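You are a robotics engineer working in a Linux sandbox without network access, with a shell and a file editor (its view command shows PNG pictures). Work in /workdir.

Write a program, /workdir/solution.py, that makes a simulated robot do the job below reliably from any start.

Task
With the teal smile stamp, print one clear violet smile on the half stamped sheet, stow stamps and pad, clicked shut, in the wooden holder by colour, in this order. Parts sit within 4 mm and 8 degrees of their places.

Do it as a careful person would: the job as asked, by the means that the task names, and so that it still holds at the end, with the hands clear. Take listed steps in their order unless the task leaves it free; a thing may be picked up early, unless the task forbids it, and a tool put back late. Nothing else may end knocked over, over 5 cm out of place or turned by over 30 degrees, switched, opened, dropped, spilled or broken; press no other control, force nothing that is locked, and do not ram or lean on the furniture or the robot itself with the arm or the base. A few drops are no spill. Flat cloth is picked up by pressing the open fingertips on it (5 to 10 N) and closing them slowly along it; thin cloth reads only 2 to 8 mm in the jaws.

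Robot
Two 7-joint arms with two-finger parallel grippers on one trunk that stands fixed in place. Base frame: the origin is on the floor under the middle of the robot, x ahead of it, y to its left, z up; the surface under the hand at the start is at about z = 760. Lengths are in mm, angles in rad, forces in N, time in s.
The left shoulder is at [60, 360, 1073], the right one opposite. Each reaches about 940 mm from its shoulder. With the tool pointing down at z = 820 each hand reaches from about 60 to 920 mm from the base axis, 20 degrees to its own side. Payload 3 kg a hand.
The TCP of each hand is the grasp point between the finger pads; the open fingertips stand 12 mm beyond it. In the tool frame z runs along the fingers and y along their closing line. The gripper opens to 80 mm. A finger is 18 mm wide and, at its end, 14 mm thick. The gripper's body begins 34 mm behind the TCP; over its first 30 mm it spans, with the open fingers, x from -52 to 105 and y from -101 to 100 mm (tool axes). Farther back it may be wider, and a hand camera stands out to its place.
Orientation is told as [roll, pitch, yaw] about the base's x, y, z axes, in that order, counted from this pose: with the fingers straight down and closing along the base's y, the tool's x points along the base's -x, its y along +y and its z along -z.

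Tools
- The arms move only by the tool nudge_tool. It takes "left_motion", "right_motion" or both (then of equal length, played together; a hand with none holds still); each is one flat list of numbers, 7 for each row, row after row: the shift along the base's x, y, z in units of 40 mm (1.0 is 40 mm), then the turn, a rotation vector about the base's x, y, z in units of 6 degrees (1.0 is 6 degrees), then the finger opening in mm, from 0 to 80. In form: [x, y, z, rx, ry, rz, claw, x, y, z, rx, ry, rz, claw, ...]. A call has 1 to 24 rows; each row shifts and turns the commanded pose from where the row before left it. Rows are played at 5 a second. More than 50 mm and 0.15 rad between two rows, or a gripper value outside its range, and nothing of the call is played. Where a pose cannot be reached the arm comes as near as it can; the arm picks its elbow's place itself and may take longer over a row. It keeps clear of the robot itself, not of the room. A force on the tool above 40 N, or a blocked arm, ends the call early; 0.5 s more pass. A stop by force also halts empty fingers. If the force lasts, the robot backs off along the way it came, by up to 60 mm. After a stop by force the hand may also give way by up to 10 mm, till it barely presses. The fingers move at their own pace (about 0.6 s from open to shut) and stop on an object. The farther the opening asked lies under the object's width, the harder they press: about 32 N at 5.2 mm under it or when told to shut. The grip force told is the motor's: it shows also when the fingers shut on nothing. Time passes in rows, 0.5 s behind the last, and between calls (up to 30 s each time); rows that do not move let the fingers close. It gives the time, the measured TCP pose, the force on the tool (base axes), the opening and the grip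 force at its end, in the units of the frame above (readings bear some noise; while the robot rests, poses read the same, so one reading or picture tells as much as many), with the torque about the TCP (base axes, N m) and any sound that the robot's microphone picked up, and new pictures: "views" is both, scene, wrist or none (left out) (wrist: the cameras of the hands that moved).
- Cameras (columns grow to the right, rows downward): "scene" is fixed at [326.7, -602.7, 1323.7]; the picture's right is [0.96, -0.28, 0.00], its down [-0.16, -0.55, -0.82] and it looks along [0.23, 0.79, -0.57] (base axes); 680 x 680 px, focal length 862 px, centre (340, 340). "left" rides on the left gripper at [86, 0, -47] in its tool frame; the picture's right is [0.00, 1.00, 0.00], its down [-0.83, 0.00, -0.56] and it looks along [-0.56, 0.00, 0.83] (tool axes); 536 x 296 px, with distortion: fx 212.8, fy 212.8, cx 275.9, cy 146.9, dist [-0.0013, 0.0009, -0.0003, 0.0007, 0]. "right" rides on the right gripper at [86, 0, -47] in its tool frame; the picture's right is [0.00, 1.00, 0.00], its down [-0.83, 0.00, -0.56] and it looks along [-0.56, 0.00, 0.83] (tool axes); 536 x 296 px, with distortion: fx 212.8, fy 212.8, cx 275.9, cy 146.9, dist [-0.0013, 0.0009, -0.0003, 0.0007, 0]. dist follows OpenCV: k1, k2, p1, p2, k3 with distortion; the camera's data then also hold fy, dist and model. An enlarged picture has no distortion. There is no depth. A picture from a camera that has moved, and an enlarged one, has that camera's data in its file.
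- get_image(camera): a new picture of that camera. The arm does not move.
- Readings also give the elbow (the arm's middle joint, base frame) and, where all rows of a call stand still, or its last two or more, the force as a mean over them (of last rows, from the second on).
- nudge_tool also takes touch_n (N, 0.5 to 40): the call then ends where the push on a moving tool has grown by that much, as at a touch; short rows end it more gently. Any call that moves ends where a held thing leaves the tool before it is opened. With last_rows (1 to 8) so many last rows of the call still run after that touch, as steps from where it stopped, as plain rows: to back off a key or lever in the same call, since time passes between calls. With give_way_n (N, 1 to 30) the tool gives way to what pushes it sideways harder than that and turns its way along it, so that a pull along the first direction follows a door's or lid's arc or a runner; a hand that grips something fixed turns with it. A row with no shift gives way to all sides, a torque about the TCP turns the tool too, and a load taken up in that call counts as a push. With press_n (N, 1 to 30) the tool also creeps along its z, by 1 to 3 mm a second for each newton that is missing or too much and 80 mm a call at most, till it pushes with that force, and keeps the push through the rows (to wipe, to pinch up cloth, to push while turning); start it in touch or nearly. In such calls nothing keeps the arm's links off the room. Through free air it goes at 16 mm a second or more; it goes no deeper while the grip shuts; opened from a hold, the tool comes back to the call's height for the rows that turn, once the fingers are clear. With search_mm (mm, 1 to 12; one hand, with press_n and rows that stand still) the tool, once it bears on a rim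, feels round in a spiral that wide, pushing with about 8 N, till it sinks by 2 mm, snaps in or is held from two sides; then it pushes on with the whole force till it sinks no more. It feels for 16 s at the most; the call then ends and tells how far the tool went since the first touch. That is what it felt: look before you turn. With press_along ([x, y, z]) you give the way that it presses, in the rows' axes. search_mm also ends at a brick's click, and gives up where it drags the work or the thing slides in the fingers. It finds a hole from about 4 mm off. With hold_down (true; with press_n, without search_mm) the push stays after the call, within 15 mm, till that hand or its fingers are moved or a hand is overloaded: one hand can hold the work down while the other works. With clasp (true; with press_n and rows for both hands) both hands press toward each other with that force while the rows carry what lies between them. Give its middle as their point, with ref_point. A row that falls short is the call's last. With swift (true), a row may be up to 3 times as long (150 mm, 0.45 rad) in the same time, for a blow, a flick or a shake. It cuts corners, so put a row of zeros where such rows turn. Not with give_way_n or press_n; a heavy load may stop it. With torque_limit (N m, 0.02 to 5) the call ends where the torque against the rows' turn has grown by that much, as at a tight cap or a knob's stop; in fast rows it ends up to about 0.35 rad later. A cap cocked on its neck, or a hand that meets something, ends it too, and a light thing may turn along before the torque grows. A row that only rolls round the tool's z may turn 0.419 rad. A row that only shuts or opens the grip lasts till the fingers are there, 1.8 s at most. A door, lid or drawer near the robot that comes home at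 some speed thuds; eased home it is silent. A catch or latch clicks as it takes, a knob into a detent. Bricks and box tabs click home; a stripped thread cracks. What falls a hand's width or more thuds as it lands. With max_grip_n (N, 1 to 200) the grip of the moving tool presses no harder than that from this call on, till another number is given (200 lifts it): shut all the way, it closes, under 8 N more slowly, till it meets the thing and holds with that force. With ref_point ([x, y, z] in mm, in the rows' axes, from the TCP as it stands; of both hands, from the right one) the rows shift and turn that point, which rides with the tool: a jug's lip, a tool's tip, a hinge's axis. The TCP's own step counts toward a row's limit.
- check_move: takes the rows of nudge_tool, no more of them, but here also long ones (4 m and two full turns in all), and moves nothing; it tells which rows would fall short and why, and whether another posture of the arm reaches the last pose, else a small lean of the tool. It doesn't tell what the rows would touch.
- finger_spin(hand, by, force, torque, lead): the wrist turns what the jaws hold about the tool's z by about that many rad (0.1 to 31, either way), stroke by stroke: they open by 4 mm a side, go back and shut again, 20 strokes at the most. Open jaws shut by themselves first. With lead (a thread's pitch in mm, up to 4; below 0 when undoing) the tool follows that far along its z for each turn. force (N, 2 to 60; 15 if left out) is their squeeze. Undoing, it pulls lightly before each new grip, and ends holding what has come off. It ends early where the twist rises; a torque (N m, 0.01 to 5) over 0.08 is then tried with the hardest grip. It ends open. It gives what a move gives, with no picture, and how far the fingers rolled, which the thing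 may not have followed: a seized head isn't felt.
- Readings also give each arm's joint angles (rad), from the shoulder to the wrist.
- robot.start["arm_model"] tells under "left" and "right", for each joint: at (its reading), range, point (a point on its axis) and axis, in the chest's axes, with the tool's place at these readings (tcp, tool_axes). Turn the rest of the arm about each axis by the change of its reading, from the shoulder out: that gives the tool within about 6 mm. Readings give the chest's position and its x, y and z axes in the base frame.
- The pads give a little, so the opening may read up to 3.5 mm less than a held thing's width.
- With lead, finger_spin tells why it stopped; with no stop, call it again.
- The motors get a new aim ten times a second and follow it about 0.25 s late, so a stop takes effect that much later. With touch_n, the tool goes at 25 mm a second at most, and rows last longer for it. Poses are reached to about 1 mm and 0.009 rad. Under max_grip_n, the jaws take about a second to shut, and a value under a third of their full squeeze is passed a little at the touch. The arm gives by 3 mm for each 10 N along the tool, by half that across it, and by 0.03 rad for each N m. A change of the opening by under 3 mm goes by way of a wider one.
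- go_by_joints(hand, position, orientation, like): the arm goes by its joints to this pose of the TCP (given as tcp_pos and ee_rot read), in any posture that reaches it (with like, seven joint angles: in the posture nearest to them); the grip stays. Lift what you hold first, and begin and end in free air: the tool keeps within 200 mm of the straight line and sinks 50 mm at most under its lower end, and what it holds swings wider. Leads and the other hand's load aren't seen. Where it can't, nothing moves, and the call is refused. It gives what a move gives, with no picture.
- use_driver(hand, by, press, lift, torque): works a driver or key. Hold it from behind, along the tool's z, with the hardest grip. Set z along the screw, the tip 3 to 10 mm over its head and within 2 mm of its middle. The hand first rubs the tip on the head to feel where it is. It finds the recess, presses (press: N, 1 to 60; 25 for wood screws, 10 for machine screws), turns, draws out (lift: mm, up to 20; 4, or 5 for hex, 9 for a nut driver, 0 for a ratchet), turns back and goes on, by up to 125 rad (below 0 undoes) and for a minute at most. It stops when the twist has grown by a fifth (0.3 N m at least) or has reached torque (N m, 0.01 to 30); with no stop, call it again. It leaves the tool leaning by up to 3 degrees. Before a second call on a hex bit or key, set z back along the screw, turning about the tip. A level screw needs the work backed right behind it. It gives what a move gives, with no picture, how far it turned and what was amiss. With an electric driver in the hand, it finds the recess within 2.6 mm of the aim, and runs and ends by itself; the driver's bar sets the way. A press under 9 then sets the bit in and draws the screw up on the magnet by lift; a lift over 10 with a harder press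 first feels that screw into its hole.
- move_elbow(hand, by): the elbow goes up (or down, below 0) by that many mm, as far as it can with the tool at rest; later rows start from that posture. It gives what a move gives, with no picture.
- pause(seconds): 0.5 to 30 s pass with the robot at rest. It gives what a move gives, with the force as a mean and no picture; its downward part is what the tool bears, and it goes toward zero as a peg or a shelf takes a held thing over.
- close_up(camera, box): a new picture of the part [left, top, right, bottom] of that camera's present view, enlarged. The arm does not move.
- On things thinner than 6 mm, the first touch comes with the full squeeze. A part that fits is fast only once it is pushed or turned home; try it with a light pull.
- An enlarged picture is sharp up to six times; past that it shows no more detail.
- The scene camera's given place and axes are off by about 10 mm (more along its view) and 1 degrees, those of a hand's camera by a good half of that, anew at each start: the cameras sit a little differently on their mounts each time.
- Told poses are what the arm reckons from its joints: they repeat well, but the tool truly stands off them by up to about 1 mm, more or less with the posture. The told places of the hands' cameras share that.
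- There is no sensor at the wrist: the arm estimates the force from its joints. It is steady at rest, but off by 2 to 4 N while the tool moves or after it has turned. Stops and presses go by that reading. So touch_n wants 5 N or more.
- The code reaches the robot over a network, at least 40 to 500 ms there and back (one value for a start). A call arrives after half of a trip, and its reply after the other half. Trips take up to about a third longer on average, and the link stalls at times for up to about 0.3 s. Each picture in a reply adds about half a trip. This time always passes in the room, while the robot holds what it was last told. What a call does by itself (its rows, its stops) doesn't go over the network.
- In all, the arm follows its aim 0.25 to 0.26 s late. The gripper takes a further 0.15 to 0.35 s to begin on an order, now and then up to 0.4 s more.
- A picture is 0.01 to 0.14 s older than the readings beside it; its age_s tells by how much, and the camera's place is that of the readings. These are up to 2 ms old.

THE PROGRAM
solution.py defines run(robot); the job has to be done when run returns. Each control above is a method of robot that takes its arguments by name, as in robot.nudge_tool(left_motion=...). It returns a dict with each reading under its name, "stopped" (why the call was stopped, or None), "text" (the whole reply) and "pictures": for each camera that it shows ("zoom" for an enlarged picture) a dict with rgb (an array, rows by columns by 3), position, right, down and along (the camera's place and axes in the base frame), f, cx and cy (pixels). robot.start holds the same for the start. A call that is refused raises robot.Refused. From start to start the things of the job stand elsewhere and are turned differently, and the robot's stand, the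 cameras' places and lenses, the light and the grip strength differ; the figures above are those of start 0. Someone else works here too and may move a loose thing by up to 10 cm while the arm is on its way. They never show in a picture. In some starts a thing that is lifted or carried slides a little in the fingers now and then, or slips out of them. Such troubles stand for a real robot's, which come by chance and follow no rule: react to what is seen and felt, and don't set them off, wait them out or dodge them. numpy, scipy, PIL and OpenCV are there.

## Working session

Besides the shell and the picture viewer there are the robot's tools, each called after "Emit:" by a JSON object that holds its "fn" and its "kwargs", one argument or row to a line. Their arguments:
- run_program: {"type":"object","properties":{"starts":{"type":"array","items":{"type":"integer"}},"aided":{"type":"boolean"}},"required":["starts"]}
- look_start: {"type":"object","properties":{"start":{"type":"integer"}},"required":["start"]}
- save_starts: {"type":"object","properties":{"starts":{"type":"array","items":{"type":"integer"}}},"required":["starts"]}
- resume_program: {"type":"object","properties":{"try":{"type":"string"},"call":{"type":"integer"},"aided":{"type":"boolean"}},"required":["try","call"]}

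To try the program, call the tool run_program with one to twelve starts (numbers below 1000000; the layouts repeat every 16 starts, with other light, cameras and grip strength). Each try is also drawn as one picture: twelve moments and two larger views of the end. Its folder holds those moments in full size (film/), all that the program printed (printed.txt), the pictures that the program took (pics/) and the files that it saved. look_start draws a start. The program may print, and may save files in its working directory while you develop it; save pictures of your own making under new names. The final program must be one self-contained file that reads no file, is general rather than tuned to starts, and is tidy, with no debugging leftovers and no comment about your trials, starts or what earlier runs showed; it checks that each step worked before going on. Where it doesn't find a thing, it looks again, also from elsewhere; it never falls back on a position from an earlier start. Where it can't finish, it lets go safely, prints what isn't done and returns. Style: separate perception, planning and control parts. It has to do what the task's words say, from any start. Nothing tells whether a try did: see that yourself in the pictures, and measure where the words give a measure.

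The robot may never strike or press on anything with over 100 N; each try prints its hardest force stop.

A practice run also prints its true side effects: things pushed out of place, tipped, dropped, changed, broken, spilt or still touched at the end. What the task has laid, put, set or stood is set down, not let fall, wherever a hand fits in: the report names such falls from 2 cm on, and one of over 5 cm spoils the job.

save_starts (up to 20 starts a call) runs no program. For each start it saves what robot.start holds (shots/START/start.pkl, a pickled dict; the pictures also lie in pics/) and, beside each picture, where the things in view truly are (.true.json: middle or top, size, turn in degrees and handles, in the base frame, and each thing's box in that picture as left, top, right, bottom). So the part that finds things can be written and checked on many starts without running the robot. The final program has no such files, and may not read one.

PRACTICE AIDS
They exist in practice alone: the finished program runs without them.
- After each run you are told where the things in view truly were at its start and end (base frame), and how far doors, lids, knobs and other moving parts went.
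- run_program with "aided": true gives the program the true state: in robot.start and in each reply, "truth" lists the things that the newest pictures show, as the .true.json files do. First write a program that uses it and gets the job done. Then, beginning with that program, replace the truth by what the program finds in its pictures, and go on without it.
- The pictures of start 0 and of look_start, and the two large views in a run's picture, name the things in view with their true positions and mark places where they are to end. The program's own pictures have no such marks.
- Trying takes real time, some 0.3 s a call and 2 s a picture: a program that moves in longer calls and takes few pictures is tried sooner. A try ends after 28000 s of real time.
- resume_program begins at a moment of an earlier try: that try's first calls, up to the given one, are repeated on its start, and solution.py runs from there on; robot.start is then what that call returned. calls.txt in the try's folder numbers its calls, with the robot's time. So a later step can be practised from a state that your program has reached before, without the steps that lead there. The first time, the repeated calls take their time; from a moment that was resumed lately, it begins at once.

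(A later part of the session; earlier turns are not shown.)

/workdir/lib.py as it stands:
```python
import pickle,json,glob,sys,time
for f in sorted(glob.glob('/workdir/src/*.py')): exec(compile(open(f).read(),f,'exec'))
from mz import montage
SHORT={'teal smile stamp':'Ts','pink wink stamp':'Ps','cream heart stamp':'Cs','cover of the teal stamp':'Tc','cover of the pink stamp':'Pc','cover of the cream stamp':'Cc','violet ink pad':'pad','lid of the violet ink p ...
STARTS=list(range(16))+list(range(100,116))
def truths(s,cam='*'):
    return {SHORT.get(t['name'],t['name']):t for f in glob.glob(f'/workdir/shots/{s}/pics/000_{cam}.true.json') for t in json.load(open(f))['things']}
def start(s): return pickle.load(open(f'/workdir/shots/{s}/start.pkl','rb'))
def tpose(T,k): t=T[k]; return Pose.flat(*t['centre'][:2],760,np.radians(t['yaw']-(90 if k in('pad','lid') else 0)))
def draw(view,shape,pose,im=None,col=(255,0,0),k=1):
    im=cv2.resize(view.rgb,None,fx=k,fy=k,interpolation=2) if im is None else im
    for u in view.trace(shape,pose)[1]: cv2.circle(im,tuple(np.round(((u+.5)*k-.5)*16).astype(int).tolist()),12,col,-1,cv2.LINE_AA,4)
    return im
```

```bash
cd /workdir && cat src/25_things.py src/30_chain.py src/35_plan.py
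```

```text
# ======================================================================================
# Perception: the things of the job and the search for them
# ======================================================================================

# marks: (paint, points) that show this paint; border: points beside the thing that do not show the first paint;
# symmetry: the turn about the upright after which it looks nearly the same, 0 for a round thing;
# cue: two sets of points that look alike only when the thing is taken the right way round.
Looks = namedtuple("Looks", "shape marks border symmetry cue", defaults=[None])


def circle(radius, z, count=8):
    angles = np.arange(count) * 2 * np.pi / count
    return np.stack([radius * np.cos(angles), radius * np.sin(angles), np.full(count, z)], 1)


def rectangle(x, y, z, spacing=20):
    corners = [(x, y, z), (-x, y, z), (-x, -y, z), (x, -y, z), (x, y, z)]
    return np.vstack([segment(start, end, spacing)[0] for start, end in zip(corners, corners[1:])])


def stamp_looks(colour, shut=False):
    body = np.vstack([circle(9, 10), circle(3, 22, 3), circle(3, 32, 3)])
    return Looks(SHUT_STAMP if shut else STAMP, [(colour, body)], circle(19, 10), 0)


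def cover_looks(colour):
    return Looks(COVER, [(colour, circle(9.5, 4))], circle(18, 4), 0)


LID_LOOKS = Looks(LID, [("white", rectangle(42, 25, 11))], rectangle(51, 33, 11), np.pi,
                  [grid(both_ways(49.5), [y - 1, y, y + 1], [1.2, 2.4]) for y in (-26, -20)])
PAD_LOOKS = Looks(PAD, [("violet", rectangle(42, 27, 7))], rectangle(54, 38, 7), np.pi,
                  [grid(np.linspace(-38, 38, 30), [y - 0.7, y, y + 0.7], [FELT_TOP]) for y in (25.2, 20.5)])
SHUT_PAD_LOOKS = Looks(SHUT_PAD, [("white", LID_SEAT(rectangle(42, 25, 11)))], LID_SEAT(rectangle(51, 33, 11)), np.pi)
SHEET_LOOKS = Looks(SHEET, [("paper", rectangle(141, 98, 0, 50))], rectangle(156, 112, 0, 50), np.pi)
HOLDER_LOOKS = Looks(HOLDER, [("violet", FRAME(grid(np.linspace(-52, 52, 7), both_ways(36), [4])))]
                     + [(colour, ring(circle(16.6, 6))) for colour, ring in RINGS.items()],
                     FRAME(rectangle(36, 20, 4)), 2 * np.pi)


class Thing:
    """A thing of the job: how it looks and where it was last seen."""

    def __init__(self, name, looks):
        self.name, self.looks, self.pose, self.lost_at = name, looks, None, None

    @property
    def shape(self):
        return self.looks.shape

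    def lose(self, place):
        self.pose, self.lost_at = None, np.array([*place[:2], TABLE_TOP])


def level_grid(frame, xs, ys):
    return frame(grid(xs, ys, [0])).reshape(len(xs), len(ys), 3)


def find_corner(view):
    """The table's front corner at the wall (x runs into the table, y into the wall), or None."""
    cells = level_grid(Pose([0, 0, TABLE_TOP]), np.arange(200, 900, 3), np.arange(-700, 900, 3))
    tone = view.sample(view.paint("wood") * view.tones[..., 1], view.project(cells)) * view.shows(cells)
    if (tone > 0.5).sum() < 500:
        return None
    wood = tone > 0.5 * np.median(tone[tone > 0.5])
    wood = cv2.morphologyEx(wood.astype(np.uint8), cv2.MORPH_OPEN, np.ones((7, 7), np.uint8))
    count, labels, stats, _ = cv2.connectedComponentsWithStats(wood)
    if count < 2:
        return None
    top = cells[labels == 1 + stats[1:, cv2.CC_STAT_AREA].argmax()]
    guesses = []
    for yaw in np.radians(np.arange(-25, 25.1, 0.5)):
        frame = Pose.flat(0, 0, TABLE_TOP, yaw)
        x, y, _ = frame.inverse()(top).T
        front, end = np.percentile(x, 0.3), np.percentile(y, 99.8)
        guesses.append(((x < front + 6).sum() + (y > end - 6).sum(), frame @ Pose([front, end, 0])))
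    guess = max(guesses, key=lambda entry: entry[0])[1]
    fit = fit_shape([view], TABLE_CORNER, guess, [9, 9, 0.01, 1e-4, 1e-4, 0.03], (6, 4, 2))
    beyond = (grid([-20], np.arange(-400, 0, 20), [0]), grid(np.arange(0, 400, 20), [20], [0]))
    both_edges = all(view.shows(fit.pose(points)).mean() > 0.35 for points in beyond)
    return fit.pose if both_edges and fit.support > 0.62 else None


def colour_match(view, looks, pose):
    """From 0 to 1: how well the picture shows the thing's colours where they belong at this pose."""
    shares = []
    for paint, points in looks.marks:
        points = pose(points)[view.shows(pose(points))]
        if len(points):
            shares.append(view.sample(view.paint(paint), view.project(points)).mean())
    return np.mean(shares) if shares else 0.0


def likely_poses(view, looks, corner, rest=Pose(), count=4):
    """The poses on the table, best first, at which the picture shows the thing's colours."""
    cell, rim = 3.0, 66
    xs, ys = np.arange(0, TABLE_DEPTH, cell), np.arange(-900, 0, cell)
    maps = {}

    def share(paint, points):
        total = np.zeros((len(xs), len(ys)), np.float32)
        for i, j, k in np.round(points / cell).astype(int):
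            if (paint, k) not in maps:
                cells = level_grid(corner.raised(k * cell), xs, ys)
                maps[paint, k] = np.pad(view.sample(view.paint(paint), view.project(cells)) * view.shows(cells), rim)
            total += maps[paint, k][rim + i:rim + i + len(xs), rim + j:rim + j + len(ys)]
        return total / len(points)

    period = 2 * np.pi if rest.tilt > 0.1 else looks.symmetry
    turns = [Pose.flat(0, 0, 0, yaw) @ rest for yaw in np.arange(0, max(period, 0.01), 7 / looks.shape.radius)]
    scores = np.array([np.mean([share(paint, pose(points)) for paint, points in looks.marks], 0)
                       - 0.7 * share(looks.marks[0][0], pose(looks.border)) for pose in turns])
    scores = np.array([cv2.blur(score, (3, 3)) for score in scores])
    best, poses = scores.max(0), []
    while len(poses) < count and best.max() > 0.15:
        i, j = np.unravel_index(best.argmax(), best.shape)
        poses.append(corner @ turns[scores[:, i, j].argmax()].shifted([xs[i], ys[j], 0]))
        cv2.circle(best, (int(j), int(i)), int(max(20, 0.5 * looks.shape.radius) / cell), 0, -1)
    return poses


def right_way_round(view, looks, pose):
    """The pose, or the pose turned by half a turn where the picture clearly shows the thing that way round."""
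    if looks.cue is None:
        return pose
    ways = [pose, pose @ Pose.flat(0, 0, 0, np.pi)]
    unlike = []
    for way in ways:
        shown = view.shows(way(looks.cue[0])) & view.shows(way(looks.cue[1]))
        if shown.mean() < 0.3:
            return pose
        first, second = (np.log(view.sample(view.tones, view.project(way(points[shown])))[0] + 0.05).mean(0)
                         for points in looks.cue)
        change = first - second
        unlike.append(np.ptp(change) + 0.3 * abs(change.mean()))
    return ways[int(unlike[0] > 1.6 * unlike[1] + 0.04)]


def ink_map(view, frame, xs, ys):
    """On a grid in this frame: how much bluer than the paper around it each cell is, and whether it is in view."""
    cells = level_grid(frame, xs, ys)
    tones = np.log(view.sample(view.tones, view.project(cells)) + 0.05)
    shown = view.shows(cells)
    blueness = np.where(shown, np.maximum(tones[..., 2] - tones[..., 1], -0.1), 9).astype(np.float32)
    size = int(24 / (xs[1] - xs[0])) | 1
    paper = cv2.morphologyEx(cv2.medianBlur(blueness, 5), cv2.MORPH_OPEN, np.ones((size, size), np.uint8))
    return np.where(shown, blueness - paper, 0), shown


def blank_spots(view, sheet):
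    """Places on the sheet, in its own frame and best first, that lie well away from ink and from its edges."""
    xs, ys = np.arange(-144, 145.0), np.arange(-100, 101.0)
    ink, shown = ink_map(view, sheet, xs, ys)
    blank = np.pad((shown & (cv2.blur(ink, (3, 3)) < 0.06)).astype(np.uint8), 1)
    room = cv2.distanceTransform(blank, cv2.DIST_L2, 5)[1:-1, 1:-1]
    merit = np.where(room > 20, cv2.GaussianBlur(room, (0, 0), 25), 0)[::8, ::8].ravel()
    order = np.argsort(-merit)
    return grid(xs[::8], ys[::8], [0])[order[merit[order] > 0]]


def inked_share(view, spot):
    """The share of a stamp's foot at this spot that shows ink, or None if the spot is not in view."""
    steps = np.arange(-22, 22.1, 0.4)
    ink, shown = ink_map(view, Pose(spot), steps, steps)
    foot = np.hypot(steps[:, None], steps) < 11
    return (ink[foot] > 0.1).mean() if shown[foot].mean() > 0.9 else None

# ======================================================================================
# Planning: the arms
# ======================================================================================

Posture = namedtuple("Posture", "p R points axes link_R link_t")


def gripper_points(mount):
    """Points on the gripper's body and its camera, in the tool frame."""
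    along = np.linspace(-101, 101, 19)
    body = [grid([-17, -6, 6, 17], along, [-34]), grid([-24, 24], along, [-48]),
            grid([-29, 29], along, [-66]), grid([-32, 32], [-104, 0, 104], [-100])]
    back_box = grid([-52, -40], [-22, -11, 0, 11, 22], [-44, -96])
    return np.vstack(body + [back_box, mount(grid([-15, -5, 5, 15], [-15, -5, 5, 15], [15, -15]))])


def finger_points(opening):
    """Points on both fingers, in the tool frame."""
    one = np.vstack([grid([-9, 0, 9], [0, 7, 14], [12, 0]), grid([-10, 0, 10], [16], [-10]),
                     grid([-10, 0, 10], [26], [-22])]) + [0, opening / 2, 0]
    return np.vstack([one, one * [1, -1, 1]])


class Chain:
    """Kinematics of one arm for batches of joint angles, with its links as spheres."""

    def __init__(self, model, chest):
        self.at = np.array(model["at"])
        self.range = np.array(model["range"])
        self.points = chest(model["point"])
        self.axes = unit(np.array(model["axis"])) @ chest.R.T
        self.tool = chest @ Pose(model["tcp"], Rotation.from_matrix(np.array(model["tool_axes"]).T).as_matrix())
        self.shoulder = self.points[0]
        self.cross = np.array([np.cross(np.eye(3), axis) for axis in self.axes])
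        links, centres, radii = zip(*self._spheres())
        self.sphere_links, self.sphere_centres, self.sphere_radii = list(links), np.array(centres), np.array(radii)

    def _spheres(self):
        inward = -np.sign(self.shoulder[1])
        upper, elbow, wrist = self.points[2], self.points[3], self.points[4]
        fore = self.axes[4] * np.sign(self.axes[4] @ (wrist - elbow))
        hinge, side = inward * self.axes[3], inward * self.axes[5]
        return [(2, upper - 70 * unit(upper - self.shoulder), 62),
                (2, elbow + 55 * hinge, 58), (2, elbow, 58), (3, elbow - 28 * hinge, 58), (3, elbow - 55 * hinge, 58),
                (3, (elbow + wrist - 300 * fore) / 2 - 25 * hinge, 60), (3, wrist - 300 * fore, 58),
                (4, wrist - 260 * fore, 57), (4, wrist - 220 * fore, 57),
                (4, wrist - 165 * fore + 35 * side, 55), (4, wrist - 110 * fore + 55 * side, 53),
                (4, wrist - 55 * fore + 70 * side, 53), (4, wrist + 80 * side, 54), (4, wrist + 35 * side, 54),
                (5, wrist, 53), (5, self.tool([0, 0, -245]), 54), (5, self.tool([0, 0, -190]), 50),
                (6, self.tool([0, 0, -140]), 48), (6, self.tool([0, -58 * inward, -118]), 36)]

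    def forward(self, q):
        count = len(q)
        R, t = np.tile(np.eye(3), (count, 1, 1)), np.zeros((count, 3))
        points, axes, link_R, link_t = [], [], [], []
        for angle, point, axis, K in zip((q - self.at).T, self.points, self.axes, self.cross):
            points.append(R @ point + t)
            axes.append(R @ axis)
            angle = angle[:, None, None]
            R = R @ (np.eye(3) + np.sin(angle) * K + (1 - np.cos(angle)) * (K @ K))
            t = points[-1] - R @ point
            link_R.append(R)
            link_t.append(t)
        return Posture(R @ self.tool.p + t, R @ self.tool.R, *(np.stack(a, 1) for a in (points, axes, link_R, link_t)))

    def follow(self, q, p, R, rounds=4):
        """Least-motion inverse kinematics, as the arm does it. Gives joints, posture and the miss in mm."""
        for remaining in range(rounds, -1, -1):
            now = self.forward(q)
            miss = np.hstack([(p - now.p) / 1000, turn_between(now.R, R)])
            if not remaining:
                break
            lever = np.cross(now.axes, now.p[:, None] - now.points) / 1000
            Jt = np.concatenate([lever, now.axes], 2)
            step = (Jt @ np.linalg.solve(Jt.transpose(0, 2, 1) @ Jt + 2e-5 * np.eye(6), miss[..., None]))[..., 0]
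            q = q + step / np.maximum(1, np.abs(step).max(1, keepdims=True) / 0.3)
        return q, now, np.linalg.norm(miss * [1000, 1000, 1000, 200, 200, 200], axis=1)

    def solve(self, p, R, swivel):
        """Like follow, but from afar: for postures with the elbow up and swung to the side by swivel."""
        mirror = np.sign(self.axes[0, 2])
        out = p - 200 * R[:, :, 2] - self.shoulder
        bearing, yaw = np.arctan2(out[:, 1], out[:, 0]), np.arctan2(-R[:, 0, 1], R[:, 1, 1])
        q = np.tile([0, 0.7, 0, 1.5, 0, 0.7, 0], (len(p), 1))
        q[:, 0], q[:, 2] = mirror * bearing - 0.7 * swivel, swivel
        q[:, 6] = self.range[6].mean() + wrap(mirror * (bearing - yaw) - self.range[6].mean())
        return self.follow(q, p, R, 14)

    def spheres(self, posture):
        R, t = posture.link_R[:, self.sphere_links], posture.link_t[:, self.sphere_links]
        return np.einsum("nkij,kj->nki", R, self.sphere_centres) + t



# ======================================================================================
# Planning: grips, postures and paths
# ======================================================================================

# A site is where a handled thing is to be picked or put: any of the goals will do, each at its price.
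# The hand looks at the target first, comes loaded or empty, and needs room for the opening.
Site = namedtuple("Site", "target goals prices opening loaded")
Visit = namedtuple("Visit", "cost goal hover look joints")
Hand = namedtuple("Hand", "arm body fingers load")

CARRY_HEIGHT = 56.0
NOTHING = np.zeros((0, 3))


def worry(gap, least, ample):
    """A cost that is 0 for an ample gap, 1 for the least allowed and endless below that."""
    return np.where(gap < least, np.inf, np.clip((ample - gap) / (ample - least), 0, 1) ** 2)


def stamp_grips():
    """Poses of a stamp in the tool frame, each with its price: upright is best, leaning reaches farther."""
    grips = []
    for degrees, height, depth in [(0, 29, 2), (-12, 29, 3), (12, 29, 3), (-22, 29, 3), (22, 30, 5), (-32, 29, 4),
                                   (32, 32, 9), (-40, 31, 9), (-50, 31, 7), (-60, 32, 8)]:
        R = tool_axes(0, np.radians(degrees))
        grips.append((abs(degrees) / 25 + depth / 10, Pose(height * UP - depth * R[:, 2], R).inverse()))
    return grips


def lid_grips(lid=Pose()):
    """Poses in the tool frame of a thing that is held across this lid, each with its price."""
    grips = []
    for degrees, along, yaw in itertools.product((0, -15, 15, -28, -40), (0, -20, 20), (0, np.pi)):
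        lean = np.radians(degrees)
        tool = Pose([along, 0, 4.8 + 12 * np.cos(lean) + 8.5 * abs(np.sin(lean))], tool_axes(yaw, lean))
        grips.append((abs(degrees) / 10 + abs(along) / 8, (lid @ tool).inverse()))
    return grips


def turned(pose, symmetry):
    """The poses in which a thing with this symmetry fills the same place."""
    return [pose @ Pose.flat(0, 0, 0, yaw) for yaw in np.arange(0, 2 * np.pi - 0.01, symmetry or np.pi / 16)]


class Room:
    """What the arms have to keep clear of."""

    WALL_LEAD = 38.0

    def __init__(self, things):
        self.corner, self.things = None, things

    def wall_gap(self, points):
        x, y, _ = np.moveaxis(self.corner.inverse()(points), -1, 0)
        return np.minimum(corner_distance(np.stack([-self.WALL_LEAD - x, -y], -1)), TABLE_DEPTH + 10 - x)

    def table_gap(self, points, spared=None):
        """Distance from the table and from the things on it, exact up to 30 mm."""
        gap = points[..., 2] - TABLE_TOP
        for thing in self.things:
            if thing is not spared and thing.pose is not None:
                near = ((points - thing.pose.p) ** 2).sum(-1) < (thing.shape.radius + 30) ** 2
                gap[near] = np.minimum(gap[near], thing.shape.gap(thing.pose.inverse()(points[near])))
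        return gap


class Planner:
    """Chooses arms, grips, postures and paths. While one arm moves, the other is taken to be at rest."""

    SWIVELS = np.array([0, -0.4, 0.4, -0.9, 0.9])
    LOOK_SHIFTS = np.array([(0, 0, 0), (35, 0, 5), (-40, 0, 5), (60, 0, 40), (0, 0, 50), (-80, 0, 20),
                            (10, 95, 10), (10, -95, 10), (35, 0, 120)], float)
    REGRIP_PRICE = 12.0

    def __init__(self, chains, mounts, room):
        self.chains, self.mounts, self.room = chains, mounts, room
        self.rests = {arm: chain.solve(chain.shoulder + np.array([[230.0, 0, 15]]), FINGERS_DOWN[None], 0)[0][0]
                      for arm, chain in chains.items()}
        self.resting = {arm: chain.spheres(chain.forward(self.rests[arm][None]))[0] for arm, chain in chains.items()}
        self.random = np.random.default_rng(0)

    def hand(self, arm, opening, load=NOTHING):
        return Hand(arm, gripper_points(self.mounts[arm]), finger_points(opening), load)

    def tool_cost(self, hand, p, R, spared=None, floor=None):
        """For each tool pose: how near hand and load come to anything, or to a floor that they are to stay above."""
        cost = np.zeros(len(p))
        for points, least, ample in ((hand.body, 4, 22), (hand.fingers, 1, 12), (hand.load, 6, 18)):
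            if len(points):
                placed = points @ R.transpose(0, 2, 1) + p[:, None]
                cost += 3 * worry(self.room.wall_gap(placed).min(1), 6, 40)
                cost += 2 * worry(self.room.table_gap(placed, spared).min(1), least, ample)
                if floor:
                    cost += worry(placed[..., 2].min(1) - floor, 0, 8)
        return cost

    def arm_cost(self, arm, q, posture):
        """For each posture: how near it comes to the joints' ends, to full stretch, to the room and the other arm."""
        chain = self.chains[arm]
        centres, radii = chain.spheres(posture), chain.sphere_radii
        other = next(spheres for name, spheres in self.resting.items() if name != arm)
        apart = np.linalg.norm(centres[:, ::2, None] - other[::2], axis=3).min((1, 2))
        ends = np.minimum(q - chain.range[:, 0], chain.range[:, 1] - q).min(1)
        return (worry(ends, 0.1, 0.45) + 4 * worry(q[:, 3], 0.6, 1.2) + 2 * worry(apart, 140, 230)
                + 4 * worry((self.room.wall_gap(centres) - radii).min(1), 6, 55)
                + worry((centres[..., 2] - radii).min(1) - TABLE_TOP, 42, 75))

    def blind_view(self, hand):
        """An empty picture of the hand's camera in the tool frame, with what fingers and load cover marked."""
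        view = View({"rgb": np.zeros((148, 268, 3)), "f": 110.0, "cx": 134.0, "cy": 74.0}, self.mounts[hand.arm])
        for points in (*np.split(hand.fingers, 2), hand.load):
            if len(points):
                view.hide(points)
        return view

    def _looks(self, hand, hovers, R, thing, target):
        """For each hovering pose, the two best places to look at the target from, and their costs."""
        ahead = np.cross(R[:, :, 1], UP)
        shifts = self.LOOK_SHIFTS @ np.stack([ahead, R[:, :, 1], 0 * ahead + UP], 1)
        every_R = np.repeat(R, shifts.shape[1], 0)
        cost = np.max([self.tool_cost(hand, (hovers[:, None] + part * shifts).reshape(-1, 3), every_R, thing)
                       for part in (0.5, 1)], 0).reshape(shifts.shape[:2])
        cost += np.linalg.norm(self.LOOK_SHIFTS, axis=1) / 300
        looks = hovers[:, None] + shifts
        if target is not None:
            outline = target.pose(target.shape.edges(1000 * UP)[0])
            outline = outline[np.linspace(0, len(outline) - 1, 40).astype(int)]
            local = (outline - looks.reshape(-1, 1, 3)) @ every_R
            cost += 4 * (1 - self.blind_view(hand).shows(local).mean(1)).reshape(cost.shape)
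        best = np.argsort(cost, axis=1)[:, :2]
        return np.take_along_axis(looks, best[..., None], 1), np.take_along_axis(cost, best, 1)

    def visit(self, arm, thing, grip, site):
        """The cheapest way for this arm and grip to look at a site and come down on it, or None."""
        tools = [goal @ grip.inverse() for goal in site.goals]
        p, R = np.array([tool.p for tool in tools]), np.array([tool.R for tool in tools])
        bare, loaded = self.hand(arm, site.opening), self.hand(arm, site.opening, grip(thing.shape.hull))
        cost = site.prices + np.max([self.tool_cost(bare, p + height * UP, R, thing) for height in (0, 15, 35)], 0)
        goals = np.flatnonzero(np.isfinite(cost))
        if not len(goals):
            return None
        p, R, cost = p[goals], R[goals], cost[goals]
        lowest = (R[:, 2] @ np.vstack(loaded[1:]).T).min(1) + p[:, 2]
        hovers = p + np.outer(CARRY_HEIGHT + np.maximum(TABLE_TOP - lowest, 0), UP)
        looks, look_costs = self._looks(loaded if site.loaded else bare, hovers, R, thing, site.target)
        tool, look, swivel = grid(range(len(p)), range(2), range(len(self.SWIVELS))).astype(int).T
        chain, R = self.chains[arm], R[tool]
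        cost = cost[tool] + look_costs[tool, look]
        q, posture, miss = chain.solve(p[tool], R, self.SWIVELS[swivel])
        strain = self.arm_cost(arm, q, posture) + worry(-miss, -0.3, -0.1)
        cost += 0.5 * q[:, 2] ** 2 + 0.2 * q[:, 4] ** 2 + 0.03 * np.abs(q[:, 6])
        for stop in (hovers[tool], looks[tool, look]):
            before = q
            q, posture, miss = chain.follow(q, stop, R, 5)
            leap = np.abs(q - before).max(1)
            strain = np.maximum(strain, self.arm_cost(arm, q, posture) + worry(-miss, -0.3, -0.1) + worry(-leap, -1, -0.6))
        best = np.argmin(cost + strain)
        if not np.isfinite(cost[best] + strain[best]):
            return None
        return Visit(cost[best] + strain[best], goals[tool[best]], Pose(hovers[tool[best]], R[best]),
                     Pose(looks[tool[best], look[best]], R[best]), q[best])

    def choose_grip(self, thing, grips, sites, busy=None):
        """The arm and grip that serve the sites best in their order, and how many they serve; or None."""
        best, least = None, np.inf
        for (price, grip), arm in itertools.product(sorted(grips, key=lambda entry: entry[0]), ("right", "left")):
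            total, served = price + 0.5 * (arm != busy), 0
            while served < len(sites) and total < least:
                visit = self.visit(arm, thing, grip, sites[served])
                if visit is None:
                    total += self.REGRIP_PRICE * (len(sites) - served) if served else np.inf
                    break
                total, served = total + visit.cost, served + 1
            if total < least:
                best, least = (arm, grip, served), total
        return best

    def viewpoint(self, hand, spot, yaws, lean, distance):
        """Pose and joints for a look at a spot, with the first of these yaws that suits the arm; or None."""
        mount = self.mounts[hand.arm]
        rank, swivel, _ = grid(range(len(yaws)), self.SWIVELS, [0]).T
        R = np.array([tool_axes(yaws[int(k)], lean) for k in rank])
        p = spot - R @ mount([0, 0, distance])
        q, posture, miss = self.chains[hand.arm].solve(p, R, swivel)
        cost = (self.arm_cost(hand.arm, q, posture) + worry(-miss, -0.3, -0.1) + 0.3 * rank + 0.5 * swivel ** 2
                + 3 * self.tool_cost(hand, p, R, floor=TABLE_TOP + CARRY_HEIGHT))
        best = cost.argmin()
        return (Pose(p[best], R[best]), q[best]) if np.isfinite(cost[best]) else None

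    def _route_costs(self, hand, routes):
        parts = np.linspace(0, 1, 40 // routes.shape[1] + 8)[1:, None]
        q = (routes[:, :-1, None] + parts * np.diff(routes, axis=1)[:, :, None]).reshape(-1, 7)
        posture = self.chains[hand.arm].forward(q)
        cost = self.arm_cost(hand.arm, q, posture).reshape(len(routes), -1)
        open_still = np.repeat(np.isfinite(cost).all(1), cost.shape[1])
        cost.reshape(-1)[open_still] += self.tool_cost(hand, posture.p[open_still], posture.R[open_still],
                                                       floor=TABLE_TOP + STAMP.height + 4)
        leaving = np.abs(q - routes[0, 0]).max(1).reshape(cost.shape) < 0.04
        cost[leaving] = np.minimum(cost[leaving], 4)
        length = np.linalg.norm(np.diff(posture.p.reshape(len(routes), -1, 3), axis=1), axis=2).sum(1)
        return cost.max(1) + cost.mean(1) + length / 500 + 0.15 * routes.shape[1]

    def route(self, hand, start, end):
        """The postures to pass, on straight lines of the joints, from start to end; or None."""
        chain = self.chains[hand.arm]
        lifts = np.array([25.0, 60.0, 130.0])

        def lifted(q):
            now = chain.forward(q[None])
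            return chain.follow(np.tile(q, (len(lifts), 1)), now.p + np.outer(lifts, UP), now.R)[0]

        def between(count, spread):
            share = np.clip(self.random.random((count, 1)) + self.random.normal(0, 0.25, (count, 7)), 0, 1)
            return start + share * (end - start) + self.random.normal(0, spread, (count, 7))

        def candidates():
            yield np.zeros((1, 0, 7))
            yield np.vstack([lifted(start), lifted((start + end) / 2), lifted(end)])[:, None]
            pairs = np.array(list(itertools.product(lifted(start), lifted(end))))
            yield pairs
            for spread in (0.15, 0.3, 0.3, 0.5, 0.5):
                yield between(60, spread)[:, None]
                yield np.stack([between(60, spread), between(60, spread)], 1)
                ends = pairs[self.random.integers(len(pairs), size=60)]
                yield np.stack([ends[:, 0], between(60, spread), ends[:, 1]], 1)

        best, least = None, np.inf
        at_ends = self._route_costs(hand, np.array([[start, start], [end, end]])).max()
        for effort, stops in enumerate(candidates()):
            routes = np.concatenate([np.tile(start, (len(stops), 1, 1)), stops, np.tile(end, (len(stops), 1, 1))], 1)
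            costs = self._route_costs(hand, routes)
            if costs.min() < least:
                best, least = routes[costs.argmin(), 1:], costs.min()
            if least < min(at_ends, 8) + 1.2 + 0.5 * effort:
                break
        return best
```

```bash
cd /workdir && cat ex/dbg.py ex/e10.py ex/p.py mi.py sm.py; ls runs | tail -20
```

```text
# ---- development hooks
import pickle,builtins,time,traceback,sys
_SHORT={'teal smile stamp':'teal stamp','pink wink stamp':'pink stamp','cream heart stamp':'cream stamp','cover of the teal stamp':'teal cover','cover of the pink stamp':'pink cover','cover of the cream stamp':'cream cover','violet ink pad':'pad','lid of the violet ink pad':'lid','wooden stamp holder':'holder','half stamped sheet':'sheet'}
_T={}; _F=[]; _O=[]; _S={'t':0}
def print(*a): _O.append(f"{_S['t']:.0f} "+' '.join(str(x) for x in a))
def _sh(p): return np.round(p.p,1).tolist(),np.round(Rotation.from_matrix(p.R).as_euler('xyz',degrees=True),1).tolist()
def _hook(owner,name,after):
    old=getattr(owner,name) if owner else globals()[name]
    def new(*a,**k):
        r=old(*a,**k); after(r,*a,**k); return r
    setattr(owner,name,new) if owner else globals().__setitem__(name,new)
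def _call(r,s,control,**k):
    _S['t']=r.get('t',_S['t'])
    for t in r.get('truth') or []: _T[_SHORT.get(t['name'],t['name'])]=t
    if r.get('heard'): print('   heard',r['heard'])
    if r.get('stopped') and 'as was asked' not in r['stopped']: print('!! STOP',control,r['stopped'][:200])
_hook(Link,'call',_call)
def _tr(n): t=_T.get(n); return (t['centre'],t.get('yaw'),t.get('tilt')) if t else ''
def _keep(tag,v,name=None,pose=None,shape=None):
    _F.append(dict(tag=f"{_S['t']:.0f} {tag}",rgb=v.rgb,f=v.f,c=v.centre,cam=(v.pose.p,v.pose.R),free=np.packbits(v.free),name=name,pose=pose and (pose.p,pose.R),shape=next((k for k,x in globals().items() if x is shape and k.isupper()),None),truth=dict(_T)))
_hook(None,'fit_shape',lambda r,views,shape,pose,*a: _S.update(fit=r,view=views[0],fits=_S.get('fits',[])+[r]))
def _ex(r,s,thing,guess,*a,**k):
    f=_S['fit']; _keep(('' if r[0] is not None else 'NO ')+thing.name,r[1],thing.name,r[0] or f.pose,thing.shape)
    print('   #%d'%(len(_F)-1),'see' if r[0] is not None else 'NOT',thing.name,*_sh(r[0] or f.pose),'d %.1f sup %.2f seen %.2f col %.2f'%(np.linalg.norm(f.pose.p-guess.p),f.support,f.seen,colour_match(r[1],thing.looks,f.pose)),_tr(thing.name))
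_hook(Worker,'examine',_ex)
_hook(Arm,'picture',lambda r,s: _keep('wide',r))
_hook(None,'inked_share',lambda r,v,spot: (_keep('smile',v),print('   inked',r,np.round(spot))))
_hook(None,'find_mount',lambda r,*a: print('   mount',*_sh(r[0]),'%.2f'%r[1]))
_hook(None,'find_corner',lambda r,*a: print('   corner',r and _sh(r)))
_hook(Planner,'choose_grip',lambda r,s,t,*a,**k: print('   grip',t.name,r and (r[0],int(round(np.degrees(np.arcsin(-r[1].inverse().R[2,0])))),np.round(r[1].inverse().p).tolist(),r[2])))
_hook(Arm,'touch_down',lambda r,s,goal,*a,**k: print('   touch',np.round(s.pose.p-goal.p,1).tolist(),'w',s.width,_tr(s.held.name) if s.held else ''))
_hook(Arm,'press',lambda r,s,f,*a,**k: print('   press',f,np.round(s.pose.p,1).tolist(),s.reading('ft_force').tolist(),_tr(s.held.name) if s.held else ''))
_cg=Worker.check_grip
def _cg2(s,*a):
    g=s.arm.grip; _S['fits']=[]; r=_cg(s,*a); n=s.arm.grip; _keep('held '+s.arm.held.name,_S['view'],s.arm.held.name,n,s.arm.held.shape); _F[-1].update(before=(g.p,g.R),tool=(s.arm.pose.p,s.arm.pose.R),width=s.arm.width)
    print('   #%d'%(len(_F)-1),'held',s.arm.held.name,'w',s.arm.width,'sup %.2f %.2f'%(_S['fits'][0].support,max(f.support for f in _S['fits'])),*(('SLID',np.round(n.p-g.p,1).tolist(),np.round(np.degrees(turn_between(g.R,n.R)),1).tolist()) if n is not g else ()),_tr(s.arm.held.name)[2:]); return r
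Worker.check_grip=_cg2
_run=run
def run(robot):
    t0=time.process_time()
    try: _run(robot)
    except Exception: print('!! CRASH',traceback.format_exc())
    print('cpu %.0f'%(time.process_time()-t0))
    open('out.txt','w').write('\n'.join(_O)+'\n'); pickle.dump(_F,open('fits.pkl','wb'))
    builtins.print(' | '.join(l[:150] for l in _O if not l.split(' ',1)[1].startswith(('  ','done')))[-900:])
def _sheet():
    t=_T['sheet']; c=np.array(t['own_corners'],float); a=(c[2]+c[3]-c[0]-c[1]); b=c[0]+c[3]-c[1]-c[2]; a=a*297+np.array([b[1],-b[0],0])*210; return Pose.flat(*c.mean(0)[:2],760,np.arctan2(a[1],a[0])),c
def _run(robot):
    job=Job(robot); job.look_around(); w=job.worker; st=job.stamps['teal']; w.check_grip=lambda: True
    job.spots=np.array([[-100.,0,0]]); w.pick(st,[job.ink_site,job.print_site]); tool,_=w.bring(st,job.print_site); arm=w.arm; R0=(tool@arm.grip).R; R=[]; G=arm.grip; low=0
    try:
      for i,(x,y,rx,ry,f) in enumerate(PLAN(round(robot.start['left_tcp_pos'][0]))):
        t=Pose(np.r_[_T['pad']['centre'][:2],772],R0)@G.inverse()
        arm.move(t.raised(14),45,rest=0); arm.move(t.raised(low+.3),6,rest=0); arm.opening=27.; arm.move(arm.aim,rest=2,max_grip_n=200); arm.move(t,rest=0); arm.shut(); arm.grip=Pose(G.p,arm.pose.R.T@R0)
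        arm.move(t.raised(-4.5),2,rest=0); arm.move(t.raised(16),20,rest=0)
        S,c0=_sheet(); t=Pose(S([x,y,0]),turn(np.radians([rx,ry,0]))@R0)@arm.grip.inverse()
        if np.linalg.norm(S.p-job.sheet.pose.p)>100 or _T['teal stamp']['tilt']>5: break
        arm.move(t.raised(26),45,rest=0); arm.move(t.raised(5),10,rest=2,max_grip_n=f[0]); at=arm.pose@arm.grip; a=S.inverse()(at.p)[:2]; tt=_T['teal stamp']['tilt']; w0=arm.width; F0=arm.reading('ft_force')[2]
        arm.move(t.raised(-f[1]),3,rest=0); low=arm.pose.p[2]-t.p[2]; L=f"F {F0:.0f}>{arm.reading('ft_force')[2]:.0f} z {low:.1f} w {w0}>{arm.width} g {arm.reading('gripper_force')} tilt {tt}>{_T['teal stamp']['tilt']}"
        arm.move(t.raised(26),16,rest=0)
        b=_sheet()[0].inverse()(S([*a,0]))[:2]; R.append((a,b,f))
        print('   dab',(rx,ry),L,'moved' if np.linalg.norm(b-a)>.7 else '',np.round(b-a,1) if np.linalg.norm(b-a)>.7 else '')
        if _sheet()[1][:,2].max()>765: arm.move(arm.aim.raised(50),10,rest=10); print('   stuck',_sheet()[1][:,2].max())
    except Trouble as t: print(t)
    w.view_from_above(_sheet()[0]([-90,0,0]),280,np.pi); S=_sheet()[0]
    for y in(-52,52): _keep('smile',arm.close_up(S(grid([-150,-60],[y-55,y+55],[0])),2)); _F[-1].update(R=R,S=(S.p,S.R))
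YS=(-80,-57,-34,-11,12,35,58,81)
def PLAN(k):
    T=[(0,0)]*4+[(a*u,a*v) for a in(.7,.7,1.4) for u,v in((1,0),(-1,0),(0,1),(0,-1))]
    return [(x,y,*t,({465:1.5,404:5,416:3}[k],5)) for (x,y),t in zip([(x,y) for x in(-83,-115) for y in YS],T)]
from lib import *
def load(d): return pickle.load(open(glob.glob('/workdir/runs/'+d)[0]+'/fits.pkl','rb'))
def view(e):
    v=View(dict(rgb=e['rgb'],f=e['f'],cx=e['c'][0]+.5,cy=e['c'][1]+.5),Pose(*e['cam'])); v.free=np.unpackbits(e['free'])[:v.free.size].reshape(v.free.shape).copy(); return v
def im(e): return draw(view(e),globals()[e['shape']],Pose(*e['pose'])) if e['shape'] else e['rgb']
if __name__=='__main__':
    ims=[]
    for a in sys.argv[3:]:
        d,sel=a.split(':'); F=load(d)
        for q in sel.split(','): ims+=[(f"#{i} {e['tag']}",im(e)) for i,e in enumerate(F) if (q.isdigit() and i==int(q)) or (not q.isdigit() and q in e['tag'])]
    montage(ims,'v/z.png',int(sys.argv[1]),int(sys.argv[2]))
from mi import *
rows=[]
for d in sys.argv[1:]:
    E=[e for e in load(d) if 'R' in e]; S=Pose(*E[0]['S']); k=4.5; xs=np.arange(-62,-150,-1/k); parts=[]
    for e,ys in zip(E,(np.arange(-106,0,1/k),np.arange(0,106,1/k))): v=view(e); parts.append(v.sample(v.rgb,v.project(level_grid(S,xs,ys))))
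    a=np.hstack(parts).copy()
    for p,q,f in E[0]['R']: cv2.circle(a,(int((p[1]+106)*k),int((-62-p[0])*k)),2,(255,0,0),-1)
    cv2.putText(a,d,(5,14),0,.5,(255,255,0)); rows.append(a)
cv2.imwrite('v/z.png',np.vstack(rows)[...,::-1])
017_start7
018_start3
019_start1
020_start1
021_start1
022_start1
022_start5
022_start6
023_start1
023_start17
024_start1
025_start1
025_start4
025_start5
025_start6
026_start1
026_start6
027_start1
027_start5
027_start6
```

View /workdir/v/z.png

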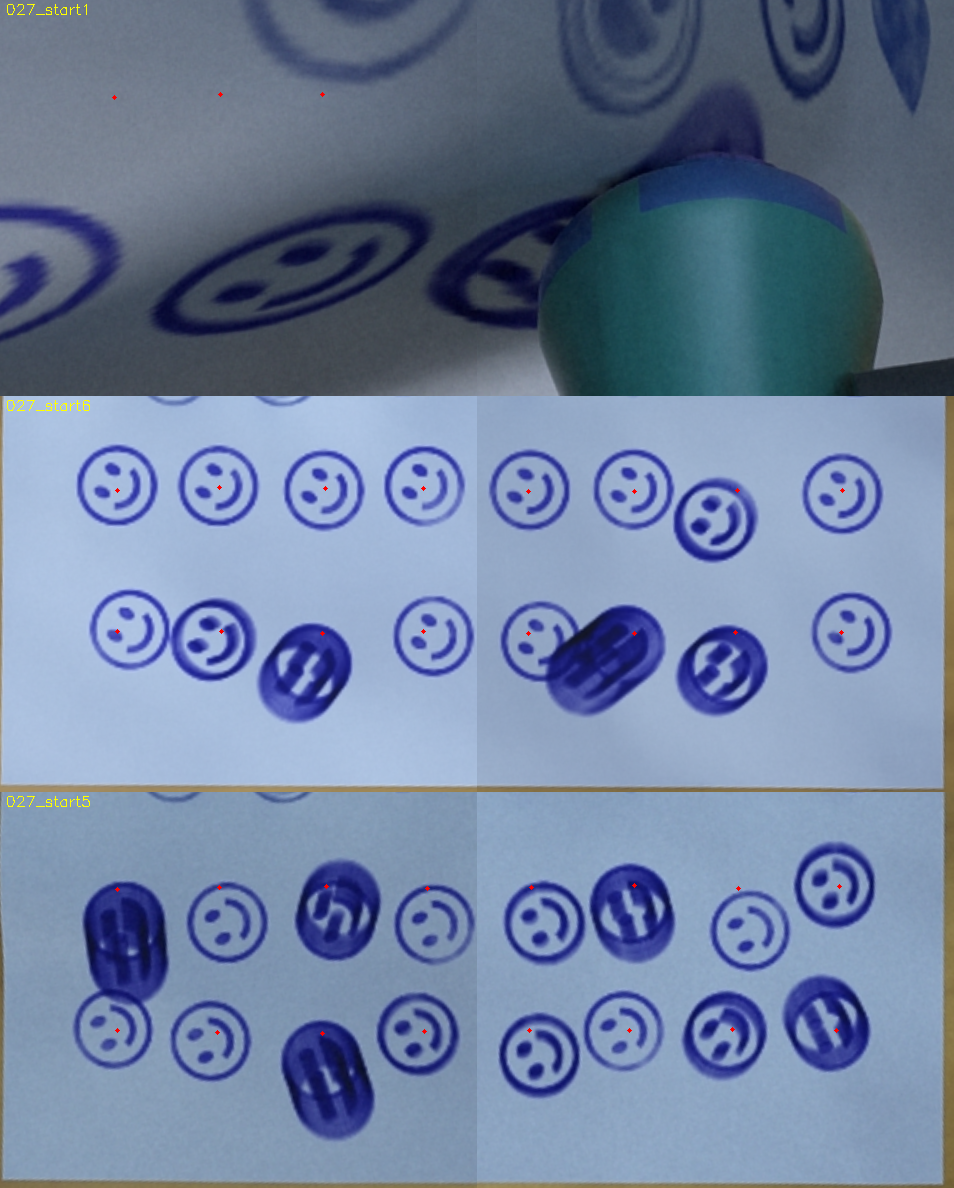

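```bash
cd /workdir && cut -c1-170 runs/027_start6/out.txt | head -50; for s in 1 5; do grep -E "grip|see sheet|see pad" runs/027_start$s/out.txt | cut -c1-150; done; cat ex/e9.py; grep -h "grip teal" runs/016*/out.txt runs/017*/out.txt
```

```text
0    mount [82.1, -1.4, -52.4] [-34.0, -0.4, 89.9] 0.96
0    mount [81.6, 0.5, -39.4] [-34.3, 0.1, 89.8] 0.99
0    corner ([490.4, 349.1, 760.0], [0.0, -0.0, 0.1])
8    corner ([451.1, 343.7, 760.0], [0.0, -0.0, 0.2])
8    #2 see holder [761.8, 155.6, 760.0] [-0.0, 0.0, -46.8] d 1.9 sup 0.81 seen 1.00 col 1.00 ([763.0, 157.0, 774.0], -47.0, 0)
8    #3 see pad [582.5, -59.5, 760.0] [-0.0, -0.0, 178.7] d 2.4 sup 0.84 seen 1.00 col 1.00 ([583.0, -57.0, 766.0], -92.0, 0)
8    #4 see lid [785.8, -69.1, 760.0] [0.0, 0.0, 165.2] d 0.5 sup 0.79 seen 1.00 col 1.00 ([786.0, -68.0, 766.0], -105.0, 0)
8    #5 see teal stamp [731.9, 9.2, 760.0] [-0.0, -0.0, 0.2] d 0.9 sup 0.94 seen 1.00 col 1.00 ([732.0, 11.0, 780.0], -92.0, 0)
8    #6 see pink stamp [668.8, 22.8, 760.0] [-0.0, -0.0, 0.2] d 0.9 sup 0.75 seen 1.00 col 1.00 ([669.0, 25.0, 780.0], -5.0, 0)
8    #7 see cream stamp [827.6, 10.7, 760.0] [-0.0, -0.0, 0.2] d 1.9 sup 0.87 seen 1.00 col 1.00 ([828.0, 12.0, 780.0], 94.0, 0)
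8    #8 see teal cover [568.0, 37.1, 760.0] [-0.0, 0.0, 0.2] d 1.4 sup 0.95 seen 1.00 col 1.00 ([568.0, 40.0, 763.0], -104.0, 0)
8    #9 see pink cover [584.9, 252.5, 760.0] [-0.0, -0.0, 0.2] d 4.7 sup 0.90 seen 0.62 col 1.00 ([586.0, 256.0, 763.0], 118.0, 0)
8    #10 see cream cover [595.0, 118.3, 760.0] [-0.0, -0.0, 0.2] d 1.2 sup 0.92 seen 1.00 col 1.00 ([595.0, 121.0, 763.0], -109.0, 0)
8    #11 see sheet [674.6, -243.6, 760.0] [-0.0, 0.0, 7.4] d 0.3 sup 0.95 seen 0.85 col 1.00 ([673.0, -241.0, 760.0], None, None)
8    #12 see sheet [674.7, -243.5, 760.0] [-0.0, 0.0, 7.4] d 0.1 sup 0.95 seen 0.85 col 1.00 ([673.0, -241.0, 760.0], None, None)
8    grip teal stamp ('right', 0, [0.0, 0.0, 31.0], 3)
25    #13 see teal stamp [731.9, 10.5, 760.0] [0.0, -0.0, 0.2] d 1.3 sup 0.99 seen 1.00 col 1.00 ([732.0, 11.0, 780.0], -92.0, 0)
40    #15 see sheet [676.5, -241.8, 760.0] [-0.0, 0.0, 7.4] d 2.7 sup 0.83 seen 0.84 col 1.00 ([673.0, -241.0, 760.0], None, None)
61    dab (0, 0) F -3>8 z -0.8 w 19.1>19.5 g 5.0 tilt 0>0  
77    dab (0, 0) F -3>5 z -1.3 w 19.5>19.5 g 5.1 tilt 0>0  
95    dab (0, 0) F -4>6 z -0.8 w 19.1>19.5 g 4.5 tilt 0>0 moved [-1.7  2.6]
111    dab (0, 0) F -3>6 z -0.9 w 19.5>19.5 g 4.4 tilt 0>0  
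127    dab (0.7, 0.0) F -4>7 z -1.3 w 19.5>19.5 g 4.5 tilt 1>0 moved [0.7 1.1]
143    dab (-0.7, 0.0) F -4>6 z -1.3 w 19.1>19.5 g 5.1 tilt 0>0 moved [2.2 0.4]
160    dab (0.0, 0.7) F -3>7 z -1.3 w 19.1>19.5 g 5.1 tilt 1>0 moved [-4.5 -6.6]
176    dab (0.0, -0.7) F -5>6 z -1.2 w 19.5>19.5 g 5.0 tilt 1>0  
191    dab (0.7, 0.0) F -0>8 z -1.3 w 19.1>19.5 g 5.2 tilt 1>0 moved [0.7 2.6]
208    dab (-0.7, 0.0) F -3>6 z -2.1 w 19.8>19.8 g 4.3 tilt 0>0 moved [ 0.1 -1.8]
225    dab (0.0, 0.7) F -3>5 z -1.9 w 19.5>19.8 g 4.8 tilt 1>0 moved [-1.2 10.9]
241    dab (0.0, -0.7) F -3>6 z -2.0 w 19.5>19.8 g 4.8 tilt 1>0 moved [0.1 0.7]
257    dab (1.4, 0.0) F -4>5 z -1.6 w 19.5>19.5 g 4.2 tilt 2>0 moved [-0.4  2.5]
273    dab (-1.4, 0.0) F -3>4 z -2.0 w 19.5>19.8 g 4.2 tilt 1>0 moved [ -4.3 -11.2]
290    dab (0.0, 1.4) F -3>4 z -2.5 w 19.5>19.8 g 3.6 tilt 1>0 moved [-8.  -4.8]
305    dab (0.0, -1.4) F -4>6 z -2.2 w 19.5>19.5 g 4.8 tilt 1>0 moved [1.7 1.8]
313 cpu 8
9    #3 see pad [659.5, -233.9, 760.0] [-0.0, -0.0, -167.6] d 1.8 sup 0.88 seen 1.00 col 1.00 ([658.0, -233.0, 766.0], -78.0, 0)
9    #11 see sheet [726.0, -392.4, 760.0] [-0.0, -0.0, 7.3] d 1.2 sup 0.95 seen 0.85 col 1.00 ([723.0, -391.0, 760.0], None, None)
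9    #12 see sheet [725.9, -392.4, 760.0] [-0.0, 0.0, 7.3] d 0.1 sup 0.94 seen 0.85 col 1.00 ([723.0, -391.0, 760.0], None, None)
9    grip teal stamp ('right', 0, [0.0, 0.0, 31.0], 3)
36    #15 see sheet [723.2, -389.8, 760.0] [-0.0, -0.0, 7.2] d 3.7 sup 0.97 seen 0.80 col 1.00 ([723.0, -391.0, 760.0], None, None)
7    #3 see pad [614.9, -75.0, 760.0] [0.0, 0.0, 147.4] d 1.1 sup 0.90 seen 1.00 col 1.00 ([614.0, -74.0, 766.0], -123.0, 0)
7    #10 see sheet [674.6, -241.7, 760.0] [0.0, -0.0, 7.3] d 0.9 sup 0.99 seen 0.86 col 1.00 ([673.0, -241.0, 760.0], None, None)
19    #15 see sheet [674.9, -241.6, 760.0] [0.0, -0.0, 7.2] d 0.2 sup 0.99 seen 0.27 col 1.00 ([673.0, -241.0, 760.0], None, None)
22    #16 see sheet [673.1, -242.0, 760.0] [0.0, -0.0, 7.2] d 1.6 sup 1.00 seen 1.00 col 1.00 ([673.0, -241.0, 760.0], None, None)
22    grip teal stamp ('right', -22, [1.0, 0.0, 32.0], 3)
48    #19 see sheet [673.2, -241.4, 760.0] [0.0, 0.0, 7.2] d 1.5 sup 0.99 seen 1.00 col 1.00 ([673.0, -241.0, 760.0], None, None)
def _sheet():
    t=_T['sheet']; c=np.array(t['own_corners'],float); a=(c[2]+c[3]-c[0]-c[1]); b=c[0]+c[3]-c[1]-c[2]; a=a*297+np.array([b[1],-b[0],0])*210; return Pose.flat(*c.mean(0)[:2],760,np.arctan2(a[1],a[0])),c
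def _dab(arm,n,step=1,hold=0):
    zs=[-step]*min(int(15/step),20-hold)+[0]*hold+[12,12,0]
    r=arm.link.call('nudge_tool',**{arm.name+'_motion':[v for z in zs for v in (0,0,z/40,0,0,0,0)]},touch_n=n,last_rows=3+hold); arm.aim=arm.aim.at_height(arm.pose.p[2]); return r
def _run(robot):
    job=Job(robot); job.look_around(); w=job.worker; st=job.stamps['teal']; st.grips=st.grips[:3]; w.check_grip=lambda: True
    job.spots=np.array([[-100.,0,0]]); w.pick(st,[job.ink_site,job.print_site]); tool,_=w.bring(st,job.print_site); arm=w.arm; R0=(tool@arm.grip).R; R=[]
    try:
      for i,(x,y,rx,ry,f) in enumerate(PLAN(round(robot.start['left_tcp_pos'][0]))):
        t=Pose(np.r_[_T['pad']['centre'][:2],771.4],R0)@arm.grip.inverse()
        arm.move(t.raised(14),45,rest=0); arm.move(t.raised(5),10); _dab(arm,8,1.5)
        S,c0=_sheet(); t=Pose(S([x,y,0]),turn(np.radians([rx,ry,0]))@R0)@arm.grip.inverse()
        if np.linalg.norm(S.p-job.sheet.pose.p)>120 or _T['teal stamp']['tilt']>5: break
        arm.move(t.raised(26),45,rest=0); arm.home_in(t.raised(5),(8,3,0)); at=arm.pose@arm.grip; a=S.inverse()(at.p)[:2]; tt=_T['teal stamp']['tilt']; r=_dab(arm,*f)
        if i==0: print('   reply',r['text'][:700].replace('\n',';'))
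        b=_sheet()[0].inverse()(S([*a,0]))[:2]; R.append((a,b,f))
        print('   dab',x,y,(rx,ry),f,'lean',np.round(np.degrees(np.cross(UP,at.R[:,2]))[:2],1),tt,'moved',np.round(b-a,1) if np.linalg.norm(b-a)>.7 else '',(r['stopped'] or 'NONE')[11:18])
        if _sheet()[1][:,2].max()>765: arm.move(arm.aim.raised(50),10,rest=10); print('   stuck',_sheet()[1][:,2].max())
    except Trouble as t: print(t)
    w.view_from_above(_sheet()[0]([-90,0,0]),280,np.pi); S=_sheet()[0]
    for y in(-52,52): _keep('smile',arm.close_up(S(grid([-150,-60],[y-55,y+55],[0])),2)); _F[-1].update(R=R,S=(S.p,S.R))
8    grip teal stamp ('right', 0, [0.0, 0.0, 31.0], 5)
9    grip teal stamp ('right', 0, [0.0, 0.0, 31.0], 5)
23    grip teal stamp ('right', 12, [-1.0, 0.0, 32.0], 5)
85    grip teal stamp ('right', 0, [0.0, 0.0, 31.0], 5)
21    grip teal stamp ('right', 0, [0.0, 0.0, 31.0], 5)
21    grip teal stamp ('right', 22, [-2.0, 0.0, 35.0], 5)
22    grip teal stamp ('right', 22, [-2.0, 0.0, 35.0], 5)
8    grip teal stamp ('right', 22, [-2.0, 0.0, 35.0], 5)
28    grip teal stamp ('right', 32, [-5.0, 0.0, 40.0], 5)
```

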